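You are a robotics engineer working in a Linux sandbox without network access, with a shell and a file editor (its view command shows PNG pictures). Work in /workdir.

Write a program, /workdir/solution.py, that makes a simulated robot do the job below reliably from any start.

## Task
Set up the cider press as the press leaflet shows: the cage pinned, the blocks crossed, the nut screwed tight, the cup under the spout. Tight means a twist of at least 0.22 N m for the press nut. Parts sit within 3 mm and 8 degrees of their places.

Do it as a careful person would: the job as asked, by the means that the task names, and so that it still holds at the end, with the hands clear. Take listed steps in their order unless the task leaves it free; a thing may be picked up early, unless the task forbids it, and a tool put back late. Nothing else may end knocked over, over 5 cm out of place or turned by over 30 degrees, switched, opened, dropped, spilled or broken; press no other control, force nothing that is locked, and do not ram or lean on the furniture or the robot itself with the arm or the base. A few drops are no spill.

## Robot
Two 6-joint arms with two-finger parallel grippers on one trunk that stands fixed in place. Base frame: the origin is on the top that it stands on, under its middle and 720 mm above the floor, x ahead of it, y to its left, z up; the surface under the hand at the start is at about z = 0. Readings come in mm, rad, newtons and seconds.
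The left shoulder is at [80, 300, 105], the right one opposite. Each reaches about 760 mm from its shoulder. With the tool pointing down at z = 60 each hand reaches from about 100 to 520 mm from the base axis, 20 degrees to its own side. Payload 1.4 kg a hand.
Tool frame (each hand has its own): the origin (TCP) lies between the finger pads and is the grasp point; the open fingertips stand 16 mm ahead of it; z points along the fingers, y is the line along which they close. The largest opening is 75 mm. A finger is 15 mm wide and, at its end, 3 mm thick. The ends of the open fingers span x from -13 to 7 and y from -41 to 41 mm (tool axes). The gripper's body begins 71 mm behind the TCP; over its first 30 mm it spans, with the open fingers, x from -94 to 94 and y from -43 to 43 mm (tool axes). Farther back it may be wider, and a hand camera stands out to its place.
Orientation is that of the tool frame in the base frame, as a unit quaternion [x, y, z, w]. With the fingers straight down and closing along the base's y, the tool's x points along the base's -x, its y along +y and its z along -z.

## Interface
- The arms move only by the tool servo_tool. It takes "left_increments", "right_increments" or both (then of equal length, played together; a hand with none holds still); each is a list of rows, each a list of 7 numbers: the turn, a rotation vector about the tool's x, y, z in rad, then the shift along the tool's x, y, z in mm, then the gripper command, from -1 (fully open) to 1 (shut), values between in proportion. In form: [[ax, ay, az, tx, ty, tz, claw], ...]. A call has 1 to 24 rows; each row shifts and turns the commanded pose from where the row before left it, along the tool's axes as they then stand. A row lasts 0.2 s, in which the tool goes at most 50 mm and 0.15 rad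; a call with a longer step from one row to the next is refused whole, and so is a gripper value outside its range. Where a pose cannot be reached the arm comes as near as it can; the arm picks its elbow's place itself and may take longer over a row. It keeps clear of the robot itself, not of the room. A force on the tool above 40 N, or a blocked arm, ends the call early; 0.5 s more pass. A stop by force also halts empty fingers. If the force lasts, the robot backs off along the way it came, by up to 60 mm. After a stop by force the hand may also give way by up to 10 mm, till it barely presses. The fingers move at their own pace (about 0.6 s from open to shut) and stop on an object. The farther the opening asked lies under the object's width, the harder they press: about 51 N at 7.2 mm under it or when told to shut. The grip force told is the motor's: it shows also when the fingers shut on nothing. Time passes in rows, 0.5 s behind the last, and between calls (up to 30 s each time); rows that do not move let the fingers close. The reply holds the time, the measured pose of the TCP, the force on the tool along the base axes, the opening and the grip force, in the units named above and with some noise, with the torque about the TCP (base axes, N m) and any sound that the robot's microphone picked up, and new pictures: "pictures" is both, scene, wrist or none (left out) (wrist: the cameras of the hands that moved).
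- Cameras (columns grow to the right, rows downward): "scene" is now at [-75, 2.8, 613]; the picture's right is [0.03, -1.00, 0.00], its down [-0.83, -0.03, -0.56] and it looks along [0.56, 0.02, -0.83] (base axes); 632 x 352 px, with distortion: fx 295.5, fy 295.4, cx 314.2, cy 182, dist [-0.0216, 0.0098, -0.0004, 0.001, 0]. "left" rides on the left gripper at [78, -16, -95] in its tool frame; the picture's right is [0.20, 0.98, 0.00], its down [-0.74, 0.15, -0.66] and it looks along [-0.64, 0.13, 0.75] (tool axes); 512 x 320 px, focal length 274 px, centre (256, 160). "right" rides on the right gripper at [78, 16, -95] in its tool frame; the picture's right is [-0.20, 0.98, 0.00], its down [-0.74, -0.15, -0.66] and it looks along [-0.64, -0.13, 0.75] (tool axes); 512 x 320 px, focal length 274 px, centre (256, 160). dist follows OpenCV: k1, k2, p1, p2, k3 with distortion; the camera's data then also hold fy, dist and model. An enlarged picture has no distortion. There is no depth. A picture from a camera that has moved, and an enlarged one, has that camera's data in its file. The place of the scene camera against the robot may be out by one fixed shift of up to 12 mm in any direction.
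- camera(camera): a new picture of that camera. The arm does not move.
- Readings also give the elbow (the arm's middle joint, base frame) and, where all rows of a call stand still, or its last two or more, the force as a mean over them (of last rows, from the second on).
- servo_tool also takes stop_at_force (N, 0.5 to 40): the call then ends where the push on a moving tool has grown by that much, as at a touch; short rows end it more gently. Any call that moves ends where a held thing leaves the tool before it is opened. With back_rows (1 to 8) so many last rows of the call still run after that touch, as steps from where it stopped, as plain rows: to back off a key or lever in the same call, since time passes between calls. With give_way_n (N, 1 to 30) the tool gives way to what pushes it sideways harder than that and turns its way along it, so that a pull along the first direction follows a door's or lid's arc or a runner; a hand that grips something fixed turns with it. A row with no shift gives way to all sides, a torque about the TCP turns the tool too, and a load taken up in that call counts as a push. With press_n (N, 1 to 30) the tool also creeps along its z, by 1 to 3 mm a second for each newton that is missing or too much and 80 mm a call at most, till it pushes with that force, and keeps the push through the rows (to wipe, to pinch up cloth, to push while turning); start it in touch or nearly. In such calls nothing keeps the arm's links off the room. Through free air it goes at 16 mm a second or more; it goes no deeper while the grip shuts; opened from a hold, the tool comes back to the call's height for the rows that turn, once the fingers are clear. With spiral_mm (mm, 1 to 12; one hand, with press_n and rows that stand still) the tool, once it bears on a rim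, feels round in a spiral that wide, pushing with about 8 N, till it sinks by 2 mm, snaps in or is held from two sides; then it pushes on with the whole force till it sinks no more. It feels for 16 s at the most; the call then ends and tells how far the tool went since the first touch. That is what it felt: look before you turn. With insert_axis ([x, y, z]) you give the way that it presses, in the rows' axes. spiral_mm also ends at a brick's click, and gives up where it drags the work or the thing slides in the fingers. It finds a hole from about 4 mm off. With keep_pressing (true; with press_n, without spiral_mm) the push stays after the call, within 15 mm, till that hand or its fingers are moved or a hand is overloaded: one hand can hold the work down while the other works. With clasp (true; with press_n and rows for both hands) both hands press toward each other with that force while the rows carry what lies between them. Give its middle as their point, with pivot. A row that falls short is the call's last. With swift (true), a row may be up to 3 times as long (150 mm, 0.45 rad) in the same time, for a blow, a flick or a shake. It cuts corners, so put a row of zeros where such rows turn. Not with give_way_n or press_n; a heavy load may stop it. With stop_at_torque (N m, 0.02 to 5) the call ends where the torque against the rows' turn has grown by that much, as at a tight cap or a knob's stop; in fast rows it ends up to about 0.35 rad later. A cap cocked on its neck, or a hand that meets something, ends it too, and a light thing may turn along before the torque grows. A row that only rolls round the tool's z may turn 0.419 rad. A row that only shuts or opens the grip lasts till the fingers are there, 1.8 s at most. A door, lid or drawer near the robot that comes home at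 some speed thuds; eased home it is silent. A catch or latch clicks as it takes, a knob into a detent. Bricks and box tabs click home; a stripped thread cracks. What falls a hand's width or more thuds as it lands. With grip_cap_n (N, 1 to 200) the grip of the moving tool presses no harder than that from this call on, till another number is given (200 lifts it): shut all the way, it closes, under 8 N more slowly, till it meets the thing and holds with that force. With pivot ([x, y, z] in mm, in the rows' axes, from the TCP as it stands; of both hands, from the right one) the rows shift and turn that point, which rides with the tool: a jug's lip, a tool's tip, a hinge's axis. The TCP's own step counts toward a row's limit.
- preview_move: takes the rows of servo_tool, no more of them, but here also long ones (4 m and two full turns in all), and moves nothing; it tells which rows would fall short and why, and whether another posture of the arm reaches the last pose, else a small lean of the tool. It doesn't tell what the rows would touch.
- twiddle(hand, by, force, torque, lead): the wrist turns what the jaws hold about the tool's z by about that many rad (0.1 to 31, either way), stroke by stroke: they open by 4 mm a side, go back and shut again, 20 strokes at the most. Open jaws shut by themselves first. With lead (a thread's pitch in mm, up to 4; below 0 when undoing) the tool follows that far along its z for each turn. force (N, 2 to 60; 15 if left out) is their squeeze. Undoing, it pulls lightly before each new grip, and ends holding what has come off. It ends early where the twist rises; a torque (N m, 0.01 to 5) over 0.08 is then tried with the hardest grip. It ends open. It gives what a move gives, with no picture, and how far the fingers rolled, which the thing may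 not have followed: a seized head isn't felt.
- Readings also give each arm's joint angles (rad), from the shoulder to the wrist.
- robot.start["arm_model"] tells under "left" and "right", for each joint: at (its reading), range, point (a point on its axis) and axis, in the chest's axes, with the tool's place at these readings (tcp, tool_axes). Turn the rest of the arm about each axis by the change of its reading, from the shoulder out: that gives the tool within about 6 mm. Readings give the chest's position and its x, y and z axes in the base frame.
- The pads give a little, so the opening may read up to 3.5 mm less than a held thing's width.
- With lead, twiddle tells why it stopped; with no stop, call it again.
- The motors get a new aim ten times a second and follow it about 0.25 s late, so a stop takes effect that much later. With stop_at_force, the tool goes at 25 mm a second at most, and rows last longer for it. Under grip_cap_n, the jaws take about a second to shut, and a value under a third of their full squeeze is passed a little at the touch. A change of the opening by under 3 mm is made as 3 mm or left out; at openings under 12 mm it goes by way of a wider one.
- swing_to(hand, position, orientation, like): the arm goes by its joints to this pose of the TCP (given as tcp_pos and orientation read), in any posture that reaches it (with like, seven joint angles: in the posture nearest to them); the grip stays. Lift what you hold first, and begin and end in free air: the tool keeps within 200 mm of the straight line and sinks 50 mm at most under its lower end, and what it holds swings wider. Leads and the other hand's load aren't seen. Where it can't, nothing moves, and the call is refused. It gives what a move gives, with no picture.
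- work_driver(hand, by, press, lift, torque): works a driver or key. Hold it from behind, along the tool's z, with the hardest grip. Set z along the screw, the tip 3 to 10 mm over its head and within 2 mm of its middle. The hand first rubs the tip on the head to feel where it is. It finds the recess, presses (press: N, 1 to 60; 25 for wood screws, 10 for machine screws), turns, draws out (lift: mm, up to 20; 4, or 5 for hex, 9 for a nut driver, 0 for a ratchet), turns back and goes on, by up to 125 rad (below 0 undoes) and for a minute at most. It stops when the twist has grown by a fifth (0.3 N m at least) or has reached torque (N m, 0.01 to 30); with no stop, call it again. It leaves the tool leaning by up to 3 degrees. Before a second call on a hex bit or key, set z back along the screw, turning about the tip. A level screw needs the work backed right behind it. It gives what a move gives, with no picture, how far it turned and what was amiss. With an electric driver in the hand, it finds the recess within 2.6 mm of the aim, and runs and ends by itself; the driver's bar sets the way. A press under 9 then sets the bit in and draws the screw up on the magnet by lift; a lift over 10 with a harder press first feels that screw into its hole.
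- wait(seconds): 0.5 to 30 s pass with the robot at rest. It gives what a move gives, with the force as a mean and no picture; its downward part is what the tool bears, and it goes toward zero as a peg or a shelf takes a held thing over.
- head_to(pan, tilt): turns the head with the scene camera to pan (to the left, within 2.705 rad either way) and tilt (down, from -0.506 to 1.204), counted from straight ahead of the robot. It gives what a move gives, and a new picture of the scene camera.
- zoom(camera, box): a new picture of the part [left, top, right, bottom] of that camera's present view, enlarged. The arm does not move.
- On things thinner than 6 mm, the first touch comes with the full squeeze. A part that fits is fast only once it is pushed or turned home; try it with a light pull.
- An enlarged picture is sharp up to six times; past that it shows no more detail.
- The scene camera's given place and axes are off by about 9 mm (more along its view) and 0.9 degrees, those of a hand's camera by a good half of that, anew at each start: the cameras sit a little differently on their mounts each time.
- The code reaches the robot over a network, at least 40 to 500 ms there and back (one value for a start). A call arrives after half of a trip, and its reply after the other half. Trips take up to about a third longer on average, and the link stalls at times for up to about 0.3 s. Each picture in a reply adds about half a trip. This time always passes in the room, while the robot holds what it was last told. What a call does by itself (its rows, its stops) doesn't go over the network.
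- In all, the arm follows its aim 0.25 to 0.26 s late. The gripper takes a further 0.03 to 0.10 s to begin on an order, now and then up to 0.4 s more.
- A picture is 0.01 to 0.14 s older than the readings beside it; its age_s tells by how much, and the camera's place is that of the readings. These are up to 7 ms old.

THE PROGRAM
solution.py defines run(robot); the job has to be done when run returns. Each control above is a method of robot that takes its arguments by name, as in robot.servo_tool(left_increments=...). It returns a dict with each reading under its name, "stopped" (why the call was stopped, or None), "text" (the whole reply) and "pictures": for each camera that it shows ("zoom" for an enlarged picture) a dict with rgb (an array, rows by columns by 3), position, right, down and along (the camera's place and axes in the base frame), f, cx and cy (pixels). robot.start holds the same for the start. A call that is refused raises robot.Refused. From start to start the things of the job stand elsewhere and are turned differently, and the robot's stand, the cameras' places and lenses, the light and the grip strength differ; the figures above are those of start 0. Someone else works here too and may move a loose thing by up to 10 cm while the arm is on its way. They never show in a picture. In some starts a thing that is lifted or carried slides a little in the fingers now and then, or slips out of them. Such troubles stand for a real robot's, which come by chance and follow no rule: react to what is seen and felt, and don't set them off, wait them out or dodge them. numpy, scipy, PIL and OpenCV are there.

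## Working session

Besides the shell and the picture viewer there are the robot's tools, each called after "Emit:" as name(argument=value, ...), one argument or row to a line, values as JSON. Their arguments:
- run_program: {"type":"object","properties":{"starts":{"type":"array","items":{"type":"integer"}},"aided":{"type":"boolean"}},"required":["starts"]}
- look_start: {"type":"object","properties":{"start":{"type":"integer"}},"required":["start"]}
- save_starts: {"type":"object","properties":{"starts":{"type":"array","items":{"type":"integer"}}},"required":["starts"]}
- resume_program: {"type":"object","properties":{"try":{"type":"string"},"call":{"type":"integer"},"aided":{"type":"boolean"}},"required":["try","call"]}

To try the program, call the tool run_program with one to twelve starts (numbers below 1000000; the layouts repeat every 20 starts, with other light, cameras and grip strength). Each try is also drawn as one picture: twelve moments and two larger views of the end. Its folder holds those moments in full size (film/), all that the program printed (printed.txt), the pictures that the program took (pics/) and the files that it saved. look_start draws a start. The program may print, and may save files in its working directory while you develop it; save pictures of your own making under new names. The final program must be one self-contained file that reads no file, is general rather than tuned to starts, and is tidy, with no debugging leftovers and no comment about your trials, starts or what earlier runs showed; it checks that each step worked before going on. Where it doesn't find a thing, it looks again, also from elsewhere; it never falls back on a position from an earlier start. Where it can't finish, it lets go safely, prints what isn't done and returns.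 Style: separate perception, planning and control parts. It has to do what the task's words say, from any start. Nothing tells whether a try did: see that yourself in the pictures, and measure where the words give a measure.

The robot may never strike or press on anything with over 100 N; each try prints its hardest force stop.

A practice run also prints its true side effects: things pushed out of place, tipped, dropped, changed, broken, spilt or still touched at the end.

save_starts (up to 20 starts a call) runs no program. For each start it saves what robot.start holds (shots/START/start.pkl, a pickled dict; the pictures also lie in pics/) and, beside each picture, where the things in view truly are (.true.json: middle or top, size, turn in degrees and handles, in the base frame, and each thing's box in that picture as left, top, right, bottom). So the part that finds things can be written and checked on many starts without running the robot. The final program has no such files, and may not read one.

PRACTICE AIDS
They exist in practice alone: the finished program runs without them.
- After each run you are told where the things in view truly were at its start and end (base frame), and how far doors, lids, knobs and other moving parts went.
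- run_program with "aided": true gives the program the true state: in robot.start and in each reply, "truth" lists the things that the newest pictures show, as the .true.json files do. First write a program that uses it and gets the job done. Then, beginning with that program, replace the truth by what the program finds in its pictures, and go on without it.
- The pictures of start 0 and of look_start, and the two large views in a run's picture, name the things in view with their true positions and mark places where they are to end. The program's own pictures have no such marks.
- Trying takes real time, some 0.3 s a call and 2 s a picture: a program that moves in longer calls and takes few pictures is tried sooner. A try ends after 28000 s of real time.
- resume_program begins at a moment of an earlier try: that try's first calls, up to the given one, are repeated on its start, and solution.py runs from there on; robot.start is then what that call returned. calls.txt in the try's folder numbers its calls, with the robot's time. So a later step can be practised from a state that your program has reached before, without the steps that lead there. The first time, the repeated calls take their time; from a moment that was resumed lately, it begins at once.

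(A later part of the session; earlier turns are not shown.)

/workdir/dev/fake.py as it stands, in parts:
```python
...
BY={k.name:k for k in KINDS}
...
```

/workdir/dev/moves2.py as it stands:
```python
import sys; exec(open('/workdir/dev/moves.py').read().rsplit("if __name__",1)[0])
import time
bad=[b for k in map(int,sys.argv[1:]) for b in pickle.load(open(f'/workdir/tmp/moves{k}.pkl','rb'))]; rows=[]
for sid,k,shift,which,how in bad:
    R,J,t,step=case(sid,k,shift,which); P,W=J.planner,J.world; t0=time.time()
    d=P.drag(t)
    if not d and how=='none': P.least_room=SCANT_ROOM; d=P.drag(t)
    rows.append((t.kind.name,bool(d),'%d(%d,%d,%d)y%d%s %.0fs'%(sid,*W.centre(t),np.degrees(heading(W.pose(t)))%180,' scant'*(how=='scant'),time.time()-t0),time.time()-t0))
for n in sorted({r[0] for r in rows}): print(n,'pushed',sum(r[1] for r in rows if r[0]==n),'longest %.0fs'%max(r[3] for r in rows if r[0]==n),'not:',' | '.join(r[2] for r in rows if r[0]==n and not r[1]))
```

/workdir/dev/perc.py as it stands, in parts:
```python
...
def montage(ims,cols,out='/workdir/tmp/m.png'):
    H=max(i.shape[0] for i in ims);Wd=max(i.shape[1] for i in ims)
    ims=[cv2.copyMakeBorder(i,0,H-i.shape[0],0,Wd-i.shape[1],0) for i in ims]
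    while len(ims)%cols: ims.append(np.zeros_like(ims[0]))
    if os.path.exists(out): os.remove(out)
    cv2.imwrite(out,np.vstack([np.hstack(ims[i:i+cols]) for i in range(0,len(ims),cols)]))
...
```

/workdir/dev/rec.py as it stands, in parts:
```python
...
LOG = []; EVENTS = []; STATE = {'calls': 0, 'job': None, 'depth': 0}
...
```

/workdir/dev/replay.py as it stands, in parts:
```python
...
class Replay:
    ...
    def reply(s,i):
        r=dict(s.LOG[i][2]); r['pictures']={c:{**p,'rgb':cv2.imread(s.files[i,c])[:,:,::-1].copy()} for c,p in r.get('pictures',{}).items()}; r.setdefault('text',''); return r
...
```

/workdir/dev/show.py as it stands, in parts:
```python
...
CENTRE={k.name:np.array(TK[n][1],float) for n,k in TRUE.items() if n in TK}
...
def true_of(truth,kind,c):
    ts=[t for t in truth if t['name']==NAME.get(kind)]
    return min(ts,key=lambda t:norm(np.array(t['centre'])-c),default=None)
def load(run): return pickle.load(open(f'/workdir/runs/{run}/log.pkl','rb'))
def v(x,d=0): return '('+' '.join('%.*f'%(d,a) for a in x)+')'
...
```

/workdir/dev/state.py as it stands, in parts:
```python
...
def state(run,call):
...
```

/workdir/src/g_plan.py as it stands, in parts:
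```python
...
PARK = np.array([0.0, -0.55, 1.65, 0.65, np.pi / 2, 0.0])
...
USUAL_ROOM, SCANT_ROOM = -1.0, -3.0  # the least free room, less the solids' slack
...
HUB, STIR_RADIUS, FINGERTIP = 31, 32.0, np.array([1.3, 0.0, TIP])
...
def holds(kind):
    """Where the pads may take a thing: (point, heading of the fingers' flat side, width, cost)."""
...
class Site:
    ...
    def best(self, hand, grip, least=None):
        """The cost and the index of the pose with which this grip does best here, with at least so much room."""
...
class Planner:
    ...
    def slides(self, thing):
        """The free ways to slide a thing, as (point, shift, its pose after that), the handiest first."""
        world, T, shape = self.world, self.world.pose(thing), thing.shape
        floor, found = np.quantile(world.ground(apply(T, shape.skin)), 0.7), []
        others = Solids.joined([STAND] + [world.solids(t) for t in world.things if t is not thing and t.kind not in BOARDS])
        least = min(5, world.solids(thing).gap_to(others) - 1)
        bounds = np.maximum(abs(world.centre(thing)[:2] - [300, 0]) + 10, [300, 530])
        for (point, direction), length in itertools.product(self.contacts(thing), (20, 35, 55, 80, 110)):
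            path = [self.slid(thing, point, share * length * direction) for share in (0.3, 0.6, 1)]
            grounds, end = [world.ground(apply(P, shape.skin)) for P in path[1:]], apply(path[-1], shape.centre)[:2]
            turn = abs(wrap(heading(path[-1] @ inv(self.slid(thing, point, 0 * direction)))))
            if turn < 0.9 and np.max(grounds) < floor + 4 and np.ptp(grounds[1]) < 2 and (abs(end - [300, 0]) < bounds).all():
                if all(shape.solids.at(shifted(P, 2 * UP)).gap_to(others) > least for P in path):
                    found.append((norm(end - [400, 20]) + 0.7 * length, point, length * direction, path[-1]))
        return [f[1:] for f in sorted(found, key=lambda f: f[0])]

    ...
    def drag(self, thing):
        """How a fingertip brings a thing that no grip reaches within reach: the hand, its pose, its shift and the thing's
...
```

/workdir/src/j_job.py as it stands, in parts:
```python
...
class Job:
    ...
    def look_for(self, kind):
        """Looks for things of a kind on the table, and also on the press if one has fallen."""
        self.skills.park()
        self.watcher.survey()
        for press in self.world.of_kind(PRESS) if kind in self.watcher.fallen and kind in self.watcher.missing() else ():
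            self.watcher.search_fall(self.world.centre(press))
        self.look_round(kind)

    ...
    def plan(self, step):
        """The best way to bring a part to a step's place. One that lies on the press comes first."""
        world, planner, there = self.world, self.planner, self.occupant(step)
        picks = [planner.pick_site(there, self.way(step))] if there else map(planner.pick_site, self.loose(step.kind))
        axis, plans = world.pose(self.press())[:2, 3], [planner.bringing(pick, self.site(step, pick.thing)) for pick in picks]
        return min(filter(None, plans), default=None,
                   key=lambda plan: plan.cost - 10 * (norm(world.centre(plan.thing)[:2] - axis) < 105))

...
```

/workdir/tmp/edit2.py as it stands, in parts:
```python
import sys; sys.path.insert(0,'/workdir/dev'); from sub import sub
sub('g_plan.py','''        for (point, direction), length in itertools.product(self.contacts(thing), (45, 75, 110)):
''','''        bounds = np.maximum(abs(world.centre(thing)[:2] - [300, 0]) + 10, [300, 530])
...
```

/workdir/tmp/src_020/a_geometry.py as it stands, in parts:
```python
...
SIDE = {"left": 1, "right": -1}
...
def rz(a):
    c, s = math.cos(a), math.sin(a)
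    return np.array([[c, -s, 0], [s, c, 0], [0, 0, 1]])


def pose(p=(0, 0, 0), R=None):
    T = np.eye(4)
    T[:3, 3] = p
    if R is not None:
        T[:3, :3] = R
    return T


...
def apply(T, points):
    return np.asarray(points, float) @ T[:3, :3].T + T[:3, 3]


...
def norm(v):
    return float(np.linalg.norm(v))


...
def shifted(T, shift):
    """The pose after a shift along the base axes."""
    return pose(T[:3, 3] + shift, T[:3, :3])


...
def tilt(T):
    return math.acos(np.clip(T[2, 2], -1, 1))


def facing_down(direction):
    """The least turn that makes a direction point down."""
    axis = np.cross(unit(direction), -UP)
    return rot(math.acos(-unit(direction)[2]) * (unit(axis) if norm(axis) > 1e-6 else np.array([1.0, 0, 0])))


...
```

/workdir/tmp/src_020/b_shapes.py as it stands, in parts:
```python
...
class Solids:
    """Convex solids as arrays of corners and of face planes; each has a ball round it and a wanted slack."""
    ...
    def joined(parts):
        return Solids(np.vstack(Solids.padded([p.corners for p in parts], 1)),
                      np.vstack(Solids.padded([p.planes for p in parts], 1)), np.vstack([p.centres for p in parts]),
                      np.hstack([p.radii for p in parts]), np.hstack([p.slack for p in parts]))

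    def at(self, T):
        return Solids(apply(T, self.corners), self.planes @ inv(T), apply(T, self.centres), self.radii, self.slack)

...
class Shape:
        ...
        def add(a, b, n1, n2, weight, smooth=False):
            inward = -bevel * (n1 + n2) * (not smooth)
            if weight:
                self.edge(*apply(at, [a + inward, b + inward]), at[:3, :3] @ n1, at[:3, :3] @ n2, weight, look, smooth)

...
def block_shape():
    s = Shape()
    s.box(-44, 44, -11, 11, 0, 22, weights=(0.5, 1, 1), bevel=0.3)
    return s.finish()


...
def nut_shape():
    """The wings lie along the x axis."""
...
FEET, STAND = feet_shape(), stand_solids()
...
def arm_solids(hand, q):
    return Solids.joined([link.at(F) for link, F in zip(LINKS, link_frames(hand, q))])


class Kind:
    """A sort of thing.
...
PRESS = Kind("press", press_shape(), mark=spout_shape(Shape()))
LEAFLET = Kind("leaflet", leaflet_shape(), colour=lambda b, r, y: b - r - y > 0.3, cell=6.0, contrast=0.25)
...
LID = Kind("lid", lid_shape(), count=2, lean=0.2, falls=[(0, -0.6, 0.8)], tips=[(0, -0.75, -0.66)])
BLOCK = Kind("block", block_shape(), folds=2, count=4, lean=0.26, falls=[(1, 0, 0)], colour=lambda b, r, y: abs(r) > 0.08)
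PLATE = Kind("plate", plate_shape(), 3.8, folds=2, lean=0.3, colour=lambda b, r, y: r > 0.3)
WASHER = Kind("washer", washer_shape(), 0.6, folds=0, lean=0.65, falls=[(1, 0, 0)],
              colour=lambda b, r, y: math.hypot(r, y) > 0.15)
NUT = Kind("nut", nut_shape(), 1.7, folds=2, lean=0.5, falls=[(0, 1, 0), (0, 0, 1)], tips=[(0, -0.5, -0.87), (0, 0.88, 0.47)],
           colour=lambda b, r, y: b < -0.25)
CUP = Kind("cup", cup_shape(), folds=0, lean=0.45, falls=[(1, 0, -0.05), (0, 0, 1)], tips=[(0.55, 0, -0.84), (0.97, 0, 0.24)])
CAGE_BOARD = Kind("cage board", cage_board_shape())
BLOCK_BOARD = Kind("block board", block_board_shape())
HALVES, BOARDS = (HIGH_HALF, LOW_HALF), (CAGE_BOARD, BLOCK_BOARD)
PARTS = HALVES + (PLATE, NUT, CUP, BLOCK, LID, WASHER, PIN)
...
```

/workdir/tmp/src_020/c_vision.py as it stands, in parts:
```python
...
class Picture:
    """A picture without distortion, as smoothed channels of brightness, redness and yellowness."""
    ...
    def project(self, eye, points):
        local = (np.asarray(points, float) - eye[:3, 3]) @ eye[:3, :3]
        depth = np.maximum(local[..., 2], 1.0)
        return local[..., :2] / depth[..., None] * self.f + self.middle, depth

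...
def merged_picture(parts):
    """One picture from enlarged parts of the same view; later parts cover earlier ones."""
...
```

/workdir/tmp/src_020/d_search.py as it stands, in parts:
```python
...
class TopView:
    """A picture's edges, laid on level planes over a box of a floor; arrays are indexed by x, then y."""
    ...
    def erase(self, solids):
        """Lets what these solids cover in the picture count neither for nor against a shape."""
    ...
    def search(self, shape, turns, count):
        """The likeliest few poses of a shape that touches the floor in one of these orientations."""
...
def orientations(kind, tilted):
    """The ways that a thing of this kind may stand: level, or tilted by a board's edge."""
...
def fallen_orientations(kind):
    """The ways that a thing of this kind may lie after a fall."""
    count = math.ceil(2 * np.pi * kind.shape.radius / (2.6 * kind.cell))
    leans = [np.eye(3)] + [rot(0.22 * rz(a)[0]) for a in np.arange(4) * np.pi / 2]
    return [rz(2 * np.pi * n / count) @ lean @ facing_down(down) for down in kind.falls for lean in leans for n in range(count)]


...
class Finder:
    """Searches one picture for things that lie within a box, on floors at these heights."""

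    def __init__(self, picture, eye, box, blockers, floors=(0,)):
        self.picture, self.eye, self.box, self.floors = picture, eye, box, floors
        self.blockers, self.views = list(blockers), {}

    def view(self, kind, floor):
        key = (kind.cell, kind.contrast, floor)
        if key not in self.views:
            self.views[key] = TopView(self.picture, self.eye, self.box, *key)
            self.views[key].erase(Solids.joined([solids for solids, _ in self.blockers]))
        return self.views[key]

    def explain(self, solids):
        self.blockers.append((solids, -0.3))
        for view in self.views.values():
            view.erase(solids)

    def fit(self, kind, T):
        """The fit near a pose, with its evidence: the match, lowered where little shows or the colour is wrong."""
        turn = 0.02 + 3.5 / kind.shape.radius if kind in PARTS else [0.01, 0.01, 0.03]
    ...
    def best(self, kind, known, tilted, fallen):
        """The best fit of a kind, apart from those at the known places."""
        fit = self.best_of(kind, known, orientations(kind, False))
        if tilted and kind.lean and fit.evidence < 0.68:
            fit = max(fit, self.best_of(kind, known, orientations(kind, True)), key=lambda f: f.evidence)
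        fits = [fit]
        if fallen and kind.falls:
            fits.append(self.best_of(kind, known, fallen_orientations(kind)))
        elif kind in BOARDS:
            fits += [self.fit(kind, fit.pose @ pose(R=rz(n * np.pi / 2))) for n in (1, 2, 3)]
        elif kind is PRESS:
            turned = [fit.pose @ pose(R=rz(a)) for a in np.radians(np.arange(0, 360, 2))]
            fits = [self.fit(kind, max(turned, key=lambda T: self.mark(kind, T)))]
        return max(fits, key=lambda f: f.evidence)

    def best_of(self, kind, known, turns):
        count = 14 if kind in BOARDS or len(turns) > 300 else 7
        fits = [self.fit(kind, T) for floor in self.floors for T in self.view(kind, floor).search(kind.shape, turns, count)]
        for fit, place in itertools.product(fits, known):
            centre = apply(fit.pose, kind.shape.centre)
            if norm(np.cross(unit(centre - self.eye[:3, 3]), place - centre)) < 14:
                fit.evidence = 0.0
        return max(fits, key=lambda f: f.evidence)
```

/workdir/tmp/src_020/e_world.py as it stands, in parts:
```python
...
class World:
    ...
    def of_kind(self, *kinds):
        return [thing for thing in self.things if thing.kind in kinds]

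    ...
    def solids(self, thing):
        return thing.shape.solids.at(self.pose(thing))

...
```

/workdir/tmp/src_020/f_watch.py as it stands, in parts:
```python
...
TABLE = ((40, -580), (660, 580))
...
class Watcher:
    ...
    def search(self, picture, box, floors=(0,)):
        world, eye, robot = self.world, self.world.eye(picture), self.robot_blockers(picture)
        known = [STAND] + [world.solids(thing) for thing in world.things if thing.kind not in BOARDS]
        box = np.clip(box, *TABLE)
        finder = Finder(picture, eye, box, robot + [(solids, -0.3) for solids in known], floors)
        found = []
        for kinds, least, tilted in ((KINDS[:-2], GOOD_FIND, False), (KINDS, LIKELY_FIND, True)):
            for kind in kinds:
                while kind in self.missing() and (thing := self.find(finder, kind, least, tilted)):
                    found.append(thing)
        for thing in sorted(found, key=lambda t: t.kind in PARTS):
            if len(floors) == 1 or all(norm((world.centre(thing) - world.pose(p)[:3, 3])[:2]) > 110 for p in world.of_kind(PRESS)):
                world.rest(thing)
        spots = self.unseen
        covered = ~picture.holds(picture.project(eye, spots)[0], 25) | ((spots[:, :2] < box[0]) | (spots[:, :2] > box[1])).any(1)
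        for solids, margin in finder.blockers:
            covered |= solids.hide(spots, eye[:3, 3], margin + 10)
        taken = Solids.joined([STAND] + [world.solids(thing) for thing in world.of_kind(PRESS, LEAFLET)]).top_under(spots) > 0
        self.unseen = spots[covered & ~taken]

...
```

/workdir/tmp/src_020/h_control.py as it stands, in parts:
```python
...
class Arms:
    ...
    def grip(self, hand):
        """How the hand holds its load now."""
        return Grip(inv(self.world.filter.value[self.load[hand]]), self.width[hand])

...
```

```bash
cd /workdir; export OMP_NUM_THREADS=1 OPENBLAS_NUM_THREADS=1; cat > tmp/edit3.py <<'EOF'
import sys; sys.path.insert(0,'/workdir/dev'); from sub import sub
sub('g_plan.py','''            if turn < 0.9 and np.max(grounds) < floor + 4 and np.ptp(grounds[1]) < 2 and (abs(end - [300, 0]) < bounds).all():
''','''            if turn < 0.9 and np.max(grounds) < floor + 4 and (abs(end - [300, 0]) < bounds).all():
''')
sub('g_plan.py','''                    found.append((norm(end - [400, 20]) + 0.7 * length, point, length * direction, path[-1]))
''','''                    cost = norm(end - [400, 20]) + 0.7 * length + 300 * (np.ptp(grounds[1]) > 2)
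                    found.append((cost, point, length * direction, path[-1]))
''')
EOF
python3 tmp/edit3.py; python3 build.py dev/rec.py; cd dev; (python3 moves2.py 1 > /tmp/a1 & python3 moves2.py 2 > /tmp/a2; wait); cat /tmp/a1 /tmp/a2; cat look.py; grep -n "def nut_shape" -A22 ../src/b_shapes.py; sed -n 1,95p ../src/d_search.py
```

```text
3077 lines
block pushed 8 longest 27s not: 0(123,-301,11)y91 6s
nut pushed 2 longest 3s not: 1(620,-152,12)y91 3s
plate pushed 8 longest 6s not: 8(468,-374,17)y90 0s | 4(467,-374,17)y89 0s | 3(542,-187,6)y0 6s
washer pushed 2 longest 20s not: 
block pushed 8 longest 39s not: 5(242,-261,18)y173 1s | 16(117,-298,11)y86 39s
nut pushed 3 longest 3s not: 
plate pushed 3 longest 2s not: 1(472,-324,21)y94 0s | 8(464,-372,17)y90 0s
washer pushed 3 longest 8s not: 
"""look.py RUN calls..: montage of pictures with the LOGGED estimate drawn in (fast). SC, COLS, MOST env; a call 'sN' shows the survey ending at N"""
from perc import *
run=sys.argv[1]; R=Replay(run); ims=[]
for a in sys.argv[2:]:
    i=int(a.lstrip('s')); c,d=list(R.reply(i)['pictures'].items())[0]
    P=merged_picture([R.reply(k)['pictures']['zoom'] for k in range(i-6,i+1)]) if a[0]=='s' else Picture(d,'scene' if c=='zoom' else c)
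    e=[e for e in R.EV if 'op' in e and e['call']<=i][-1]; eye=e.get('eye') if e['call']==i else None
    th=[(BY[r[0]].shape,r[1]) for r in e['after'] if not r[3] or os.environ.get('LOST')]
    sc=float(os.environ.get('SC',1.25))*(0.7 if a[0]=='s' else 1)
    im=overlay(None,P,sc,th,eye if eye is not None else P.told,int(os.environ.get('MOST',130)) if eye is not None else 0)
    cv2.putText(im,a,(3,16),0,0.6,(0,255,255),2); ims.append(im)
montage(ims,int(os.environ.get('COLS',2)))
280:def nut_shape():
281-    """The wings lie along the x axis."""
282-    s = Shape()
283-    s.lathe([(0, 0.4, 0), (15.44, 0.4, 0.6), (15.44, 25.1, 1), (6, 25.1, 0.7), (6, 0, 0)], steps=24, look=DARK)
284-    s.cylinder(15.6, 0, 25.5)
285-    for a in (0, np.pi):
286-        s.box(15, 40, -4.8, 4.8, 11.25, 22.3, at=pose(R=rz(a)), weights=(1, 1, 1), look=DARK, bevel=0.3, skip=(3,))
287-    return s.finish()
288-
289-
290-def cup_shape():
291-    s = Shape()
292-    s.lathe([(0, 0.2, 0), (22.8, 0.2, 0.2), (26.1, 4.6, 0.4), (27.9, 38, 0.7), (25.1, 38, 1), (25, 3.3, 0.6), (0, 3.3, 0)],
293-            steps=24, outline=0.6)
294-    s.cylinder(24, 0, 3)
295-    for a in np.arange(10) * np.pi / 5:
296-        s.solid([[r * math.cos(a + b), r * math.sin(a + b), z] for b in (-0.315, 0.315)
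297-                 for r, z in ((25.9, 3), (26.6, 3), (26, 38), (28.2, 38))], slack=0.5)
298-    return s.finish()
299-
300-
301-def cage_board_shape():
302-    s = Shape()


# ======================================================================================
# Perception: searching the table for a shape
# ======================================================================================

TEMPLATE_POINTS, EDGE_LEVELS = 42, 6


@functools.lru_cache(None)
def template(shape, direction):
    """Points on the edges that show from a direction, about the shape's centre, and the edges' directions."""
    toward = unit(direction)
    eye_at = shape.centre + 700 * toward
    shown, outline = shown_edges(shape, eye_at)
    along = (shape.b - shape.a)[shown]
    lengths = np.linalg.norm(np.cross(along, toward), axis=1) * (shape.weight * np.where(outline, 1, 0.6))[shown]
    k, share = spread_over(lengths, lengths.sum() / 160)
    points = shape.a[shown[k]] + share[:, None] * along[k]
    seen = np.nonzero(~shape.solids.hide(points, eye_at, -0.6))[0]
    chosen = seen[np.linspace(0, len(seen) - 1, TEMPLATE_POINTS).astype(int)]
    return points[chosen] - shape.centre, along[k[chosen]]


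class TopView:
    """A picture's edges, laid on level planes over a box of a floor; arrays are indexed by x, then y."""

    def __init__(self, picture, eye, box, cell, contrast, floor):
        self.picture, self.eye, self.cell, self.box, self.floor = picture, eye, cell, np.array(box, float), floor
        self.eye_at = eye[:3, 3] - floor * UP
        self.cells = ((self.box[1] - self.box[0]) / cell).astype(int) + 1
        self.rim = 52 if cell < 4 else 40
        corner, size = self.box[0] - self.rim * cell, self.cells + 2 * self.rim
        heights = np.arange(0, min(45 * cell, 0.55 * self.eye_at[2]) + cell, cell)
        spots = corner + cell * np.arange(size.max())[:, None]
        spots = [self.eye_at[:2] + (spots - self.eye_at[:2]) * self.eye_at[2] / (self.eye_at[2] - z) for z in heights]
        ends = np.array([s[n, [0, 1]] for s in (spots[0], spots[-1]) for n in (0, size - 1)])
        origin, fine = np.maximum(ends.min(0), corner - 200), cell / 2
        self.size = tuple(((np.minimum(ends.max(0), corner + size * cell + 200) - origin) / fine).astype(int)[::-1])
        self.index = [[np.round((s[:size[a], a] - origin[a]) / fine).astype(int) for a in (0, 1)] for s in spots]
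        lens = np.array([[picture.f, 0, picture.middle[0]], [0, picture.f, picture.middle[1]], [0, 0, 1]])
        self.to_picture = lens @ eye[:3, :3].T @ np.column_stack([[0, fine, 0], [fine, 0, 0], [*origin, 0] - self.eye_at])
        blur = 0.3 * fine * picture.f / norm([*self.box.mean(0), 0] - self.eye_at)
        flat = self.flattened(cv2.GaussianBlur(picture.channels, (0, 0), blur), cv2.BORDER_REPLICATE)
        maps = [np.clip(m * EDGE_LEVELS / 0.85 + 1.2, 0, EDGE_LEVELS).astype(np.uint8) for m in edge_maps(flat, 2, contrast)]
        self.layers = np.array([[m.take(i, 0, mode="clip").take(k, 1, mode="clip") for m in maps] for i, k in self.index])

    def flattened(self, image, border):
        return cv2.warpPerspective(image, self.to_picture, self.size, borderMode=border,
                                   flags=cv2.WARP_INVERSE_MAP | cv2.INTER_LINEAR)

    def erase(self, solids):
        """Lets what these solids cover in the picture count neither for nor against a shape."""
        free = np.ones((self.picture.height, self.picture.width), np.uint8)
        for pixels, depth in zip(*self.picture.project(self.eye, solids.corners)):
            if depth.min() > 20:
                outline = cv2.convexHull(pixels.astype(np.int32))
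                cv2.fillConvexPoly(free, outline, 0)
                cv2.polylines(free, [outline], True, 0, 5)
        free = self.flattened(free, cv2.BORDER_CONSTANT)
        for layer, (i, k) in zip(self.layers, self.index):
            keep = free.take(i, 0, mode="clip").take(k, 1, mode="clip")
            layer *= keep
            layer += 2 - 2 * keep

    def search(self, shape, turns, count):
        """The likeliest few poses of a shape that touches the floor in one of these orientations."""
        heights = [-((shape.hull - shape.centre) @ R[2]).min() for R in turns]
        tiles = np.ceil(self.cells * self.cell / max(0.42 * self.eye_at[2], 100)).astype(int)
        cuts = [np.linspace(0, cells, n + 1).astype(int) for cells, n in zip(self.cells, tiles)]
        found = []
        for (i0, i1), (k0, k1) in itertools.product(*(zip(c, c[1:]) for c in cuts)):
            windows = np.lib.stride_tricks.sliding_window_view(self.layers, (i1 - i0, k1 - k0), (2, 3))
            middle = self.box[0] + self.cell * np.array([i0 + i1, k0 + k1]) / 2
            for R, z in zip(turns, heights):
                toward = unit(self.eye_at - [*middle, z])
                points, along = (v @ R.T for v in template(shape, tuple(np.round(4 * toward @ R))))
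                along = along[:, :2] - along[:, 2:] * toward[:2] / toward[2]
                i, k = np.round(points[:, :2] / self.cell).astype(int).clip(-self.rim, self.rim).T + self.rim
                layer = np.round((points[:, 2] + z) / self.cell).astype(int).clip(0, len(windows) - 1)
                score = windows[layer, sectors(along * [1, -1]), i + i0, k + k0].sum(0, dtype=np.uint8)
                for value, k, i in peaks(score, 1 if len(turns) > 3 else 3, 4):
                    found.append((value, np.array([*(self.box[0] + self.cell * np.array([i + i0, k + k0])), z]), R))
        poses = []
        for _, centre, R in sorted(found, key=lambda f: -f[0])[:60 * count]:
            T = pose(centre + self.floor * UP - R @ shape.centre, R)
            moves = [np.linalg.norm(apply(T - other, shape.hull), axis=1).max() for other in poses]
            if min(moves, default=np.inf) > 0.17 * shape.radius + 8 and sum(m < shape.radius for m in moves) < 3:
                poses.append(T)
            if len(poses) == count:
                break
        return poses


@functools.lru_cache(None)
```

```bash
cd /workdir/dev; export OMP_NUM_THREADS=1 OPENBLAS_NUM_THREADS=1; cat falls.py | head -30; cat > /tmp/v.py <<'EOF'
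import sys; sys.path.insert(0,'/workdir/dev')
from perc import *
import time
run='020_start99'; R=Replay(run)
ops=[(e['call'],e['op']) for e in R.EV if e.get('op') in ('survey','search_fall','search') and e['call']>500]; print(ops)
for i in (567,575):
    P=merged_picture([R.reply(k)['pictures']['zoom'] for k in range(i-6,i+1)])
    e=[e for e in R.EV if 'op' in e and e['call']<=i][-1]; eye=e['eye']
    bl=[(BY[r[0]].shape.solids.at(r[1]),-0.3) for r in e['after'] if r[0] not in('nut','cage board','block board')]+[(STAND,-0.3)]
    print([t for t in R.reply(i).get('truth',[]) if 'nut' in str(t)][:1] if i==567 else '')
    for falls in ([(0,1,0),(0,0,1)],[(0,1,0),(0,0,1),(0,0.7,-0.7),(0,0.7,0.7),(0.55,0.45,-0.7),(0.55,-0.45,-0.7)]):
        NUT.falls=falls; fallen_orientations.cache_clear(); t0=time.time()
        F=Finder(P,eye,np.array(TABLE),bl); f=F.best(NUT,[],True,True)
        print(i,len(falls),len(fallen_orientations(NUT)),apply(f.pose,NUT.shape.centre).round(),(-f.pose[2,:3]).round(2),'ev %.2f'%f.evidence,'%.0fs'%(time.time()-t0))
EOF
python3 /tmp/v.py
```

```text
"""falls.py kind fall N [seed]: can the planner bring a thing that has fallen near its place? (teleporting)"""
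from fake import *
def teleport(J,line):
    W=J.world
    def take(p): line.append('take(%s%.1f)'%(p.hand[0],p.cost)); J.last=p; W.turn_frame(p.thing,p.spin); assert norm(rotvec(p.spin[:3,:3]))<1e-6 or p.thing.kind.folds!=1
    def put(site,surely=True):
        p=J.last; i=site.best(p.hand,p.grip,-3.5)[1]
        if i is None: raise Trouble('cannot be put as held')
        T=site.poses[i]; W.filter.value[site.thing]=T; line.append('put@%s t%.0f'%(W.centre(site.thing)[:2].round(),np.degrees(tilt(T)))); return True
    def drag(t,hand,tool,shift):
        line.append('DRAG'); T=W.pose(t); W.filter.value[t]=pose(T[:3,3]+shift,rz(heading(T))); seat(W,t)
    def recover():
        t=J.last.thing; T=W.pose(t); d=-T[2,:3]; t.fallen=False; c=W.centre(t)
        ends=[np.array([0,0,-1.])]+[sp[:3,:3]@unit(f) for f in t.kind.falls for sp in spins(t.kind)]
        e=ends[0] if d[2]<-0.6 else max(ends,key=lambda e:e@d); ax=np.cross(T[:3,:3]@e,-UP); Rm=rot(unit(ax)*math.acos(min(1,e@d)))@T[:3,:3]
        W.filter.value[t]=pose(c-Rm@t.shape.centre,Rm); seat(W,t); line.append('->t%.0f'%np.degrees(tilt(W.pose(t))))
    J.recover=recover
    J.skills.take,J.skills.put,J.skills.drag=take,put,drag; J.look_again=lambda k:0
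def scene(name,fall,rng,at=None):
    sid=int(rng.integers(20)); R,J=setup(sid); W=J.world; W.filter.cov*=1e-3
    steps=[s for s in J.steps if s.kind.name.endswith(name)]; st=steps[rng.integers(len(steps))]
    if not W.of_kind(st.kind): return scene(name,fall,rng)
    for s in J.steps[:J.steps.index(st)]:
        c=J.loose(s.kind) or [W.add(s.kind,np.eye(4))]; W.filter.value[c[0]]=J.goal(s); c[0].fitted=True
    c=J.loose(st.kind)
    if not c: return scene(name,fall,rng)
    th=c[0]; W.things=[t for t in W.things if t not in c[1:] or st.kind in HALVES]; home=W.centre(th)
    others=Solids.joined([STAND]+[W.solids(t) for t in W.things if t is not th and t.kind not in BOARDS])
    for _ in range(400):
        Rm=rz(rng.uniform(0,2*np.pi))@(facing_down(st.kind.falls[fall]) if fall>=0 else np.eye(3)); p=home+np.r_[rng.normal(0,55,2),0]
[(560, 'search'), (567, 'survey'), (575, 'survey'), (576, 'search'), (578, 'search'), (581, 'search'), (586, 'search'), (588, 'search'), (591, 'search'), (594, 'search'), (597, 'search'), (600, 'search'), (603, 'search'), (615, 'survey'), (623, 'survey'), (624, 'search'), (626, 'search'), (629, 'search'), (633, 'search'), (635, 'search'), (638, 'search'), (641, 'search'), (644, 'search'), (647, 'search'), (650, 'search'), (665, 'survey'), (673, 'survey'), (674, 'search'), (676, 'search'), (679, 'search'), (684, 'search'), (686, 'search'), (689, 'search'), (692, 'search'), (695, 'search'), (698, 'search'), (701, 'search'), (714, 'survey'), (722, 'survey'), (723, 'search'), (725, 'search'), (728, 'search'), (732, 'search'), (734, 'search'), (737, 'search'), (752, 'survey'), (760, 'survey'), (761, 'search'), (763, 'search'), (766, 'search'), (771, 'search'), (773, 'search'), (776, 'search'), (779, 'search'), (782, 'search'), (785, 'search'), (788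, 'search'), (803, 'survey'), (811, 'survey'), (812, 'search'), (814, 'search'), (817, 'search'), (822, 'search'), (824, 'search'), (827, 'search'), (830, 'search'), (833, 'search'), (836, 'search'), (839, 'search'), (851, 'survey')]
[{'name': 'press nut', 'centre': [487.0, -463.0, 20.0], 'size': [80.0, 32.0, 26.0], 'yaw': -92.0, 'tilt': 41, 'foot_top_z': [-13.0, 54.0]}]
567 2 340 [ 462. -455.   21.] [ 0.1  0.1 -1. ] ev 0.38 2s
567 6 1020 [ 484. -469.    8.] [0.2 0.7 0.7] ev 0.48 3s

575 2 340 [ 464. -456.   20.] [ 0.2  0.1 -1. ] ev 0.38 2s
575 6 1020 [ 481. -467.   12.] [0.3 0.7 0.7] ev 0.45 3s
```

```bash
cd /workdir/dev; export OMP_NUM_THREADS=1 OPENBLAS_NUM_THREADS=1; cat > /tmp/v.py <<'EOF'
import sys; sys.path.insert(0,'/workdir/dev')
from perc import *
run='020_start99'; R=Replay(run); ims=[]; c=np.array([487.,-463,20])
for i in [567]+list(range(535,604)):
    n=R.LOG[i][0]
    if n not in('camera','zoom'): continue
    cam,d=list(R.reply(i)['pictures'].items())[0]
    P=merged_picture([R.reply(k)['pictures']['zoom'] for k in range(i-6,i+1)]) if i==567 and not ims else Picture(d,'scene' if cam=='zoom' else cam)
    px,dep=P.project(P.told,c[None]); 
    if dep[0]>20 and P.holds(px,10)[0]:
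        r=int(75*P.f/dep[0]); im=cv2.getRectSubPix(P.rgb[:,:,::-1].copy(),(2*r,2*r),tuple(map(float,px[0]))); im=cv2.resize(im,(300,300),interpolation=cv2.INTER_CUBIC); im=np.clip((im/255.)**0.6*280,0,255).astype('u1')
        cv2.putText(im,'%d %s'%(i,cam),(3,16),0,0.6,(0,255,255),2); ims.append(im)
montage(ims[:15],5)
EOF
python3 /tmp/v.py
```

```text
(no output)
```

View /workdir/tmp/m.png

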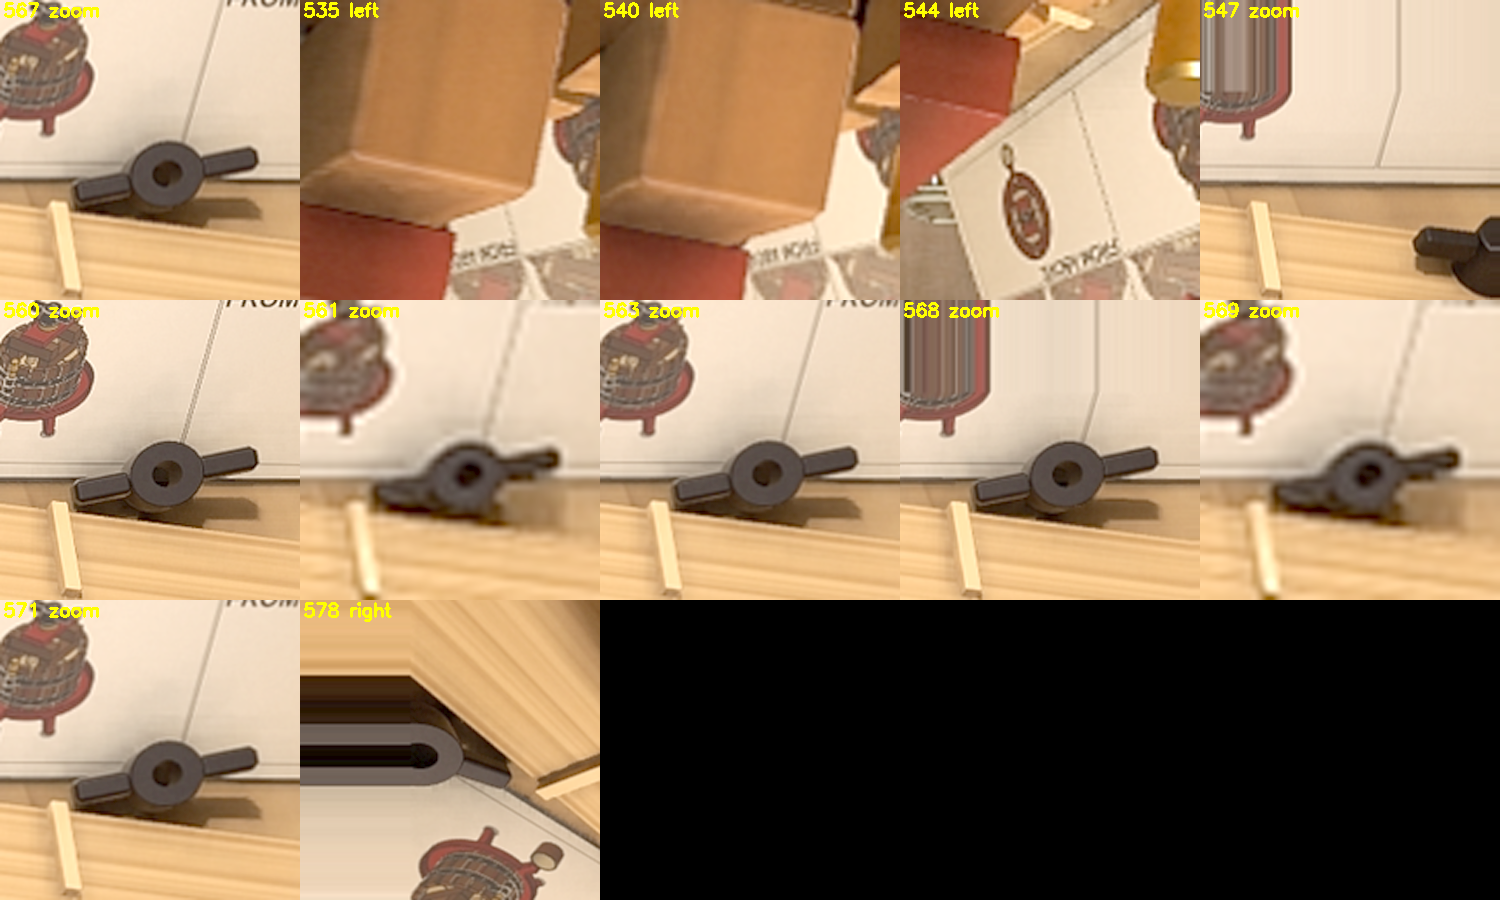

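```bash
cd /workdir/dev; export OMP_NUM_THREADS=1 OPENBLAS_NUM_THREADS=1; cat > /tmp/v.py <<'EOF'
import sys; sys.path.insert(0,'/workdir/dev')
from perc import *
import time
run='020_start99'; R=Replay(run)
NUT.falls=[(0,1,0),(0,0,1),(0,0.7,-0.7),(0,0.7,0.7),(0.55,0.45,-0.7),(0.55,-0.45,-0.7)]
for i in (560,567):
    P=merged_picture([R.reply(k)['pictures']['zoom'] for k in range(i-6,i+1)]) if i==567 else Picture(R.reply(i)['pictures']['zoom'],'scene')
    e=[e for e in R.EV if 'op' in e and e['call']<=i][-1]; eye=e['eye']
    bl=[(BY[r[0]].shape.solids.at(r[1]),-0.3) for r in e['after'] if r[0] not in('nut','cage board','block board','leaflet')]+[(STAND,-0.3)]
    F=Finder(P,eye,np.array(TABLE) if i==567 else np.array([[330,-580],[630,-300]]),bl); t0=time.time(); f=F.best(NUT,[],True,True)
    print(i,apply(f.pose,NUT.shape.centre).round(),(-f.pose[2,:3]).round(2),'ev %.2f'%f.evidence,'%.0fs'%(time.time()-t0))
    pickle.dump(f.pose,open('/workdir/tmp/nut99.pkl','wb'))
EOF
python3 /tmp/v.py; cat > /tmp/v2.py <<'EOF'
import sys; exec(open('/workdir/dev/state.py').read())
import time
R,J,LOG,EV=state('020_start99',575); W,P=J.world,J.planner
W.things=[t for t in W.things if t.kind is not NUT]; T=pickle.load(open('/workdir/tmp/nut99.pkl','rb')); T=shifted(T,np.array([487.,-463,20])-apply(T,NUT.shape.centre)); t=W.add(NUT,T)
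step=J.steps[12]
for least in (USUAL_ROOM,SCANT_ROOM):
    P.least_room=least; t0=time.time(); p=J.plan(step); print(least,p and (p.cost,p.hand,p.grip.width,p.spot is not None),time.time()-t0)
    d=P.drag(t); print(len(P.slides(t)),d and (d[0],apply(d[1],FINGERTIP).round(),d[1][:3,2].round(2),d[2].round(),apply(d[3],t.shape.centre).round()))
EOF
python3 /tmp/v2.py
```

```text
560 [ 481. -461.   28.] [ 0.5  0.6 -0.6] ev 0.58 1s
567 [ 490. -466.   17.] [ 0.3  0.5 -0.8] ev 0.58 3s
-1.0 (np.float64(1.2762129856631725), 'right', 9.6, False) 0.6037089824676514
0 None
-3.0 (np.float64(1.2762129856631725), 'right', 9.6, False) 0.5966730117797852
0 None
```

```bash
cd /workdir; export OMP_NUM_THREADS=1 OPENBLAS_NUM_THREADS=1; cat > tmp/edit4.py <<'EOF'
import sys; sys.path.insert(0,'/workdir/dev'); from sub import sub
sub('b_shapes.py','''BLOCK = Kind("block", block_shape(), folds=2, count=4, lean=0.26, falls=[(1, 0, 0)], colour=lambda b, r, y: abs(r) > 0.08)
''','''BLOCK = Kind("block", block_shape(), folds=2, count=4, lean=0.26, falls=[(1, 0, 0), (0.6, 0, -0.8), (0, 0.7, -0.7)],
             colour=lambda b, r, y: abs(r) > 0.08)
''')
sub('b_shapes.py','''NUT = Kind("nut", nut_shape(), 1.7, folds=2, lean=0.5, falls=[(0, 1, 0), (0, 0, 1)], tips=[(0, -0.5, -0.87), (0, 0.88, 0.47)],
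           colour=lambda b, r, y: b < -0.25)
''','''NUT = Kind("nut", nut_shape(), 1.7, folds=2, lean=0.5, tips=[(0, -0.5, -0.87), (0, 0.88, 0.47)], colour=lambda b, r, y: b < -0.25,
           falls=[(0, 1, 0), (0, 0, 1), (0, 0.7, -0.7), (0, 0.7, 0.7), (0.5, 0.5, -0.7), (0.5, -0.5, -0.7)])
''')
sub('d_search.py','''    """The ways that a thing of this kind may lie after a fall."""
''','''    """The ways that a thing of this kind may lie after a fall, the level ones among them."""
''')
sub('d_search.py','''    return [rz(2 * np.pi * n / count) @ lean @ facing_down(down) for down in kind.falls for lean in leans for n in range(count)]
''','''    return orientations(kind, False) + [rz(2 * np.pi * n / count) @ lean @ facing_down(down)
                                        for down in kind.falls for lean in leans for n in range(count)]
''')
sub('d_search.py','''    """Searches one picture for things that lie within a box, on floors at these heights."""

    def __init__(self, picture, eye, box, blockers, floors=(0,)):
        self.picture, self.eye, self.box, self.floors = picture, eye, box, floors
        self.blockers, self.views = list(blockers), {}

    def view(self, kind, floor):
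        key = (kind.cell, kind.contrast, floor)
        if key not in self.views:
            self.views[key] = TopView(self.picture, self.eye, self.box, *key)
            self.views[key].erase(Solids.joined([solids for solids, _ in self.blockers]))
        return self.views[key]
''','''    """Searches one picture for things that lie within a box, on floors at these heights. Those that have fallen are
    also sought where they would show against a backdrop."""

    def __init__(self, picture, eye, box, blockers, floors=(0,), backdrops=()):
        self.picture, self.eye, self.box, self.floors, self.backdrops = picture, eye, box, floors, backdrops
        self.blockers, self.views = blockers + [(solids, -0.3) for solids in backdrops], {}

    def view(self, kind, floor, fallen):
        key = (kind.cell, kind.contrast, floor, fallen)
        if key not in self.views:
            self.views[key] = TopView(self.picture, self.eye, self.box, *key[:3])
            self.views[key].erase(Solids.joined([s for s, _ in self.blockers if not (fallen and s in self.backdrops)]))
        return self.views[key]
''')
sub('d_search.py','''            fits.append(self.best_of(kind, known, fallen_orientations(kind)))
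''','''            fits.append(self.best_of(kind, known, fallen_orientations(kind), fallen))
''')
sub('d_search.py','''    def best_of(self, kind, known, turns):
        count = 14 if kind in BOARDS or len(turns) > 300 else 7
        fits = [self.fit(kind, T) for floor in self.floors for T in self.view(kind, floor).search(kind.shape, turns, count)]
''','''    def best_of(self, kind, known, turns, fallen=False):
        count = 24 if fallen else 14 if kind in BOARDS or len(turns) > 300 else 7
        views = [self.view(kind, floor, fallen) for floor in self.floors]
        fits = [self.fit(kind, T) for view in views for T in view.search(kind.shape, turns, count)]
''')
sub('f_watch.py','''        known = [STAND] + [world.solids(thing) for thing in world.things if thing.kind not in BOARDS]
        box = np.clip(box, *TABLE)
        finder = Finder(picture, eye, box, robot + [(solids, -0.3) for solids in known], floors)
''','''        known = [STAND] + [world.solids(thing) for thing in world.of_kind(PRESS, *PARTS)]
        box, leaflets = np.clip(box, *TABLE), [world.solids(thing) for thing in world.of_kind(LEAFLET)]
        finder = Finder(picture, eye, box, robot + [(solids, -0.3) for solids in known], floors, leaflets)
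''')
EOF
python3 tmp/edit4.py; python3 build.py dev/rec.py; grep -n "def of_kind" -A3 src/e_world.py; grep -n "def rest" -A22 src/e_world.py; cd dev; grep -l "Trouble: .*\(left\|slipped\|fell\|dropped\)" ../runs/01[3-9]_*/printed.txt ../runs/020_*/printed.txt | head -30; cat ../runs/020_start99/printed.txt | grep Trouble | head -5
```

```text
3081 lines
184:    def of_kind(self, *kinds):
185-        return [thing for thing in self.things if thing.kind in kinds]
186-
187-    def pose(self, thing):
272:    def rest(self, thing):
273-        """Takes in that a thing rests on the table, on a board or in a pin holder."""
274-        self.touch_down(thing, lambda points: 6.0, 8.0)
275-        T = self.pose(thing)
276-        points = apply(T, thing.shape.skin[thing.shape.skin[:, 2] < 5])
277-        heights = np.array([self.ground(points + [x, y, 0]) for x, y in ((0, 0), (8, 0), (-8, 0), (0, 8), (0, -8))])
278-        if thing.kind not in PARTS:
279-            height, errors = 0.0, [0.3, 0.002, 0.002]
280-        elif thing.kind is PIN and tilt(T) < 0.3:
281-            height, errors = BOARD_TOP, [1.0, 0.02, 0.02]
282-        elif np.ptp(heights) < 2 and tilt(T) < 0.14:
283-            height, errors = heights.mean(), [4.0, 0.012, 0.012]
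284-        else:
285-            return self.touch_down(thing, lambda points: self.ground(points).clip(max=17), 5.0)
286-        information = np.diag(np.array(errors) ** -2.0)
287-        self.filter.update([(thing, adjoint(pose(R=T[:3, :3]))[2:5])], information,
288-                           information @ [height - T[2, 3], T[1, 2], -T[0, 2]])
../runs/013_start57/printed.txt
../runs/014_start41/printed.txt
../runs/014_start45/printed.txt
../runs/014_start53/printed.txt
../runs/014_start63/printed.txt
../runs/015_start3/printed.txt
../runs/015_start4/printed.txt
../runs/015_start43/printed.txt
../runs/015_start67/printed.txt
../runs/020_start84/printed.txt
../runs/020_start89/printed.txt
../runs/020_start98/printed.txt
../runs/020_start99/printed.txt
Trouble: the low-eyed half slipped out of the fingers.
Trouble: the nut slipped out of the fingers.
Trouble: no nut is found within reach.
Trouble: the nut is not where it was.
Trouble: no nut is found within reach.
```

```bash
cd /workdir/dev; export OMP_NUM_THREADS=1 OPENBLAS_NUM_THREADS=1; cat > refind.py <<'EOF'
"""refind.py RUN..: the searches after a fall, again with the present finder"""
import sys; sys.path.insert(0,'/workdir/dev')
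from perc import *
import time
for run in sys.argv[1:]:
    R=Replay(run); n=0
    for e in R.EV:
        if e.get('op')=='search' and e['fallen'] and R.LOG[e['call']][0]=='zoom' and n<3:
            i=e['call']; P=Picture(R.reply(i)['pictures']['zoom'],'scene'); box=np.clip(e['args'][1],*TABLE); floors=e['args'][2] if len(e['args'])>2 else (0,)
            have=lambda k:[r for r in e['before'] if r[0]==k]
            bl=[(BY[r[0]].shape.solids.at(r[1]),-0.3) for r in e['before'] if r[0] not in('cage board','block board','leaflet')]+[(STAND,-0.3)]+[(arm_solids(h,PARK),3) for h in SIDE]
            for k in e['fallen']:
                kind=BY[k]
                if len(have(k))>=kind.count: continue
                n+=1; t0=time.time(); F=Finder(P,e['eye'],box,bl,floors,[LEAFLET.shape.solids.at(r[1]) for r in have('leaflet')])
                f=F.best(kind,[apply(r[1],kind.shape.centre) for r in have(k)],True,True); c=apply(f.pose,CENTRE[k]); tr=true_of(R.reply(i).get('truth',[]),k,c)
                print(run,i,k,len(floors),c.round(),'t%.0f ev %.2f'%(np.degrees(tilt(f.pose)),f.evidence),tr and (v(c-tr['centre'],0),tr['tilt']),'was',len([r for r in e['after'] if r[0]==k])>len(have(k)),'%.0fs'%(time.time()-t0),flush=True)
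EOF
(python3 refind.py 013_start57 014_start41 014_start45 014_start53 014_start63 015_start3 > /tmp/a1 2>&1 & python3 refind.py 015_start4 015_start43 015_start67 020_start84 020_start89 020_start98 020_start99 > /tmp/a2 2>&1; wait); cat /tmp/a1 /tmp/a2
```

```text
013_start57 102 high-eyed half 1 [370. 279.  51.] t0 ev 0.75 ('(-7 9 -2)', 0) was True 1s
014_start41 37 low-eyed half 1 [324. 444.  49.] t8 ev 0.72 ('(4 5 -0)', 8) was True 1s
014_start41 579 washer 4 [273.   8.  14.] t1 ev 0.79 ('(-1 4 9)', 0) was True 2s
014_start45 641 washer 4 [315.  18.   9.] t2 ev 0.71 ('(-13 6 4)', 0) was True 2s
014_start53 541 plate 1 [ 509. -131.    9.] t1 ev 0.84 ('(-3 12 3)', 0) was True 0s
014_start63 603 nut 1 [ 306. -432.   24.] t89 ev 0.65 ('(4 -8 -2)', 90) was True 1s
015_start3 49 high-eyed half 1 [356. 278.  49.] t81 ev 0.65 ('(-1 2 0)', 81) was True 2s
015_start3 80 cup 1 [327.  59.  15.] t85 ev 0.53 ('(7 2 -10)', 86) was True 1s
015_start3 261 pin 1 [313. 164.  35.] t6 ev 0.67 ('(7 5 -10)', 5) was True 0s
015_start4 53 block 4 [351.  -2.  43.] t90 ev 0.76 ('(1 -1 -1)', 90) was True 3s
015_start4 85 pin 1 [304. 163.  36.] t5 ev 0.70 ('(6 3 -9)', 5) was True 1s
015_start4 681 nut 1 [ 464. -395.   22.] t2 ev 0.69 ('(0 -2 -1)', 0) was True 1s
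015_start43 202 pin 1 [255. 165.  33.] t4 ev 0.57 ('(6 4 -12)', 4) was True 0s
015_start67 475 washer 4 [267. -10.   9.] t2 ev 0.79 ('(-3 -0 4)', 0) was True 2s
020_start84 108 high-eyed half 1 [295.  67.  42.] t0 ev 0.68 ('(0 1 -1)', 0) was True 2s
020_start89 523 washer 1 [470.  -1.   5.] t0 ev 0.73 ('(0 0 -0)', 0) was True 0s
020_start98 384 block 1 [ 198. -399.   12.] t0 ev 0.79 ('(-95 -78 -9)', 0) was True 1s
020_start99 37 low-eyed half 1 [346. 499.  43.] t90 ev 0.67 ('(-0 3 1)', 90) was True 2s
020_start99 560 nut 1 [ 484. -461.   23.] t37 ev 0.58 ('(-3 2 3)', 41) was False 1s
020_start99 576 nut 4 [ 175. -174.    5.] t104 ev 0.31 ('(-312 289 -15)', 41) was False 5s
```

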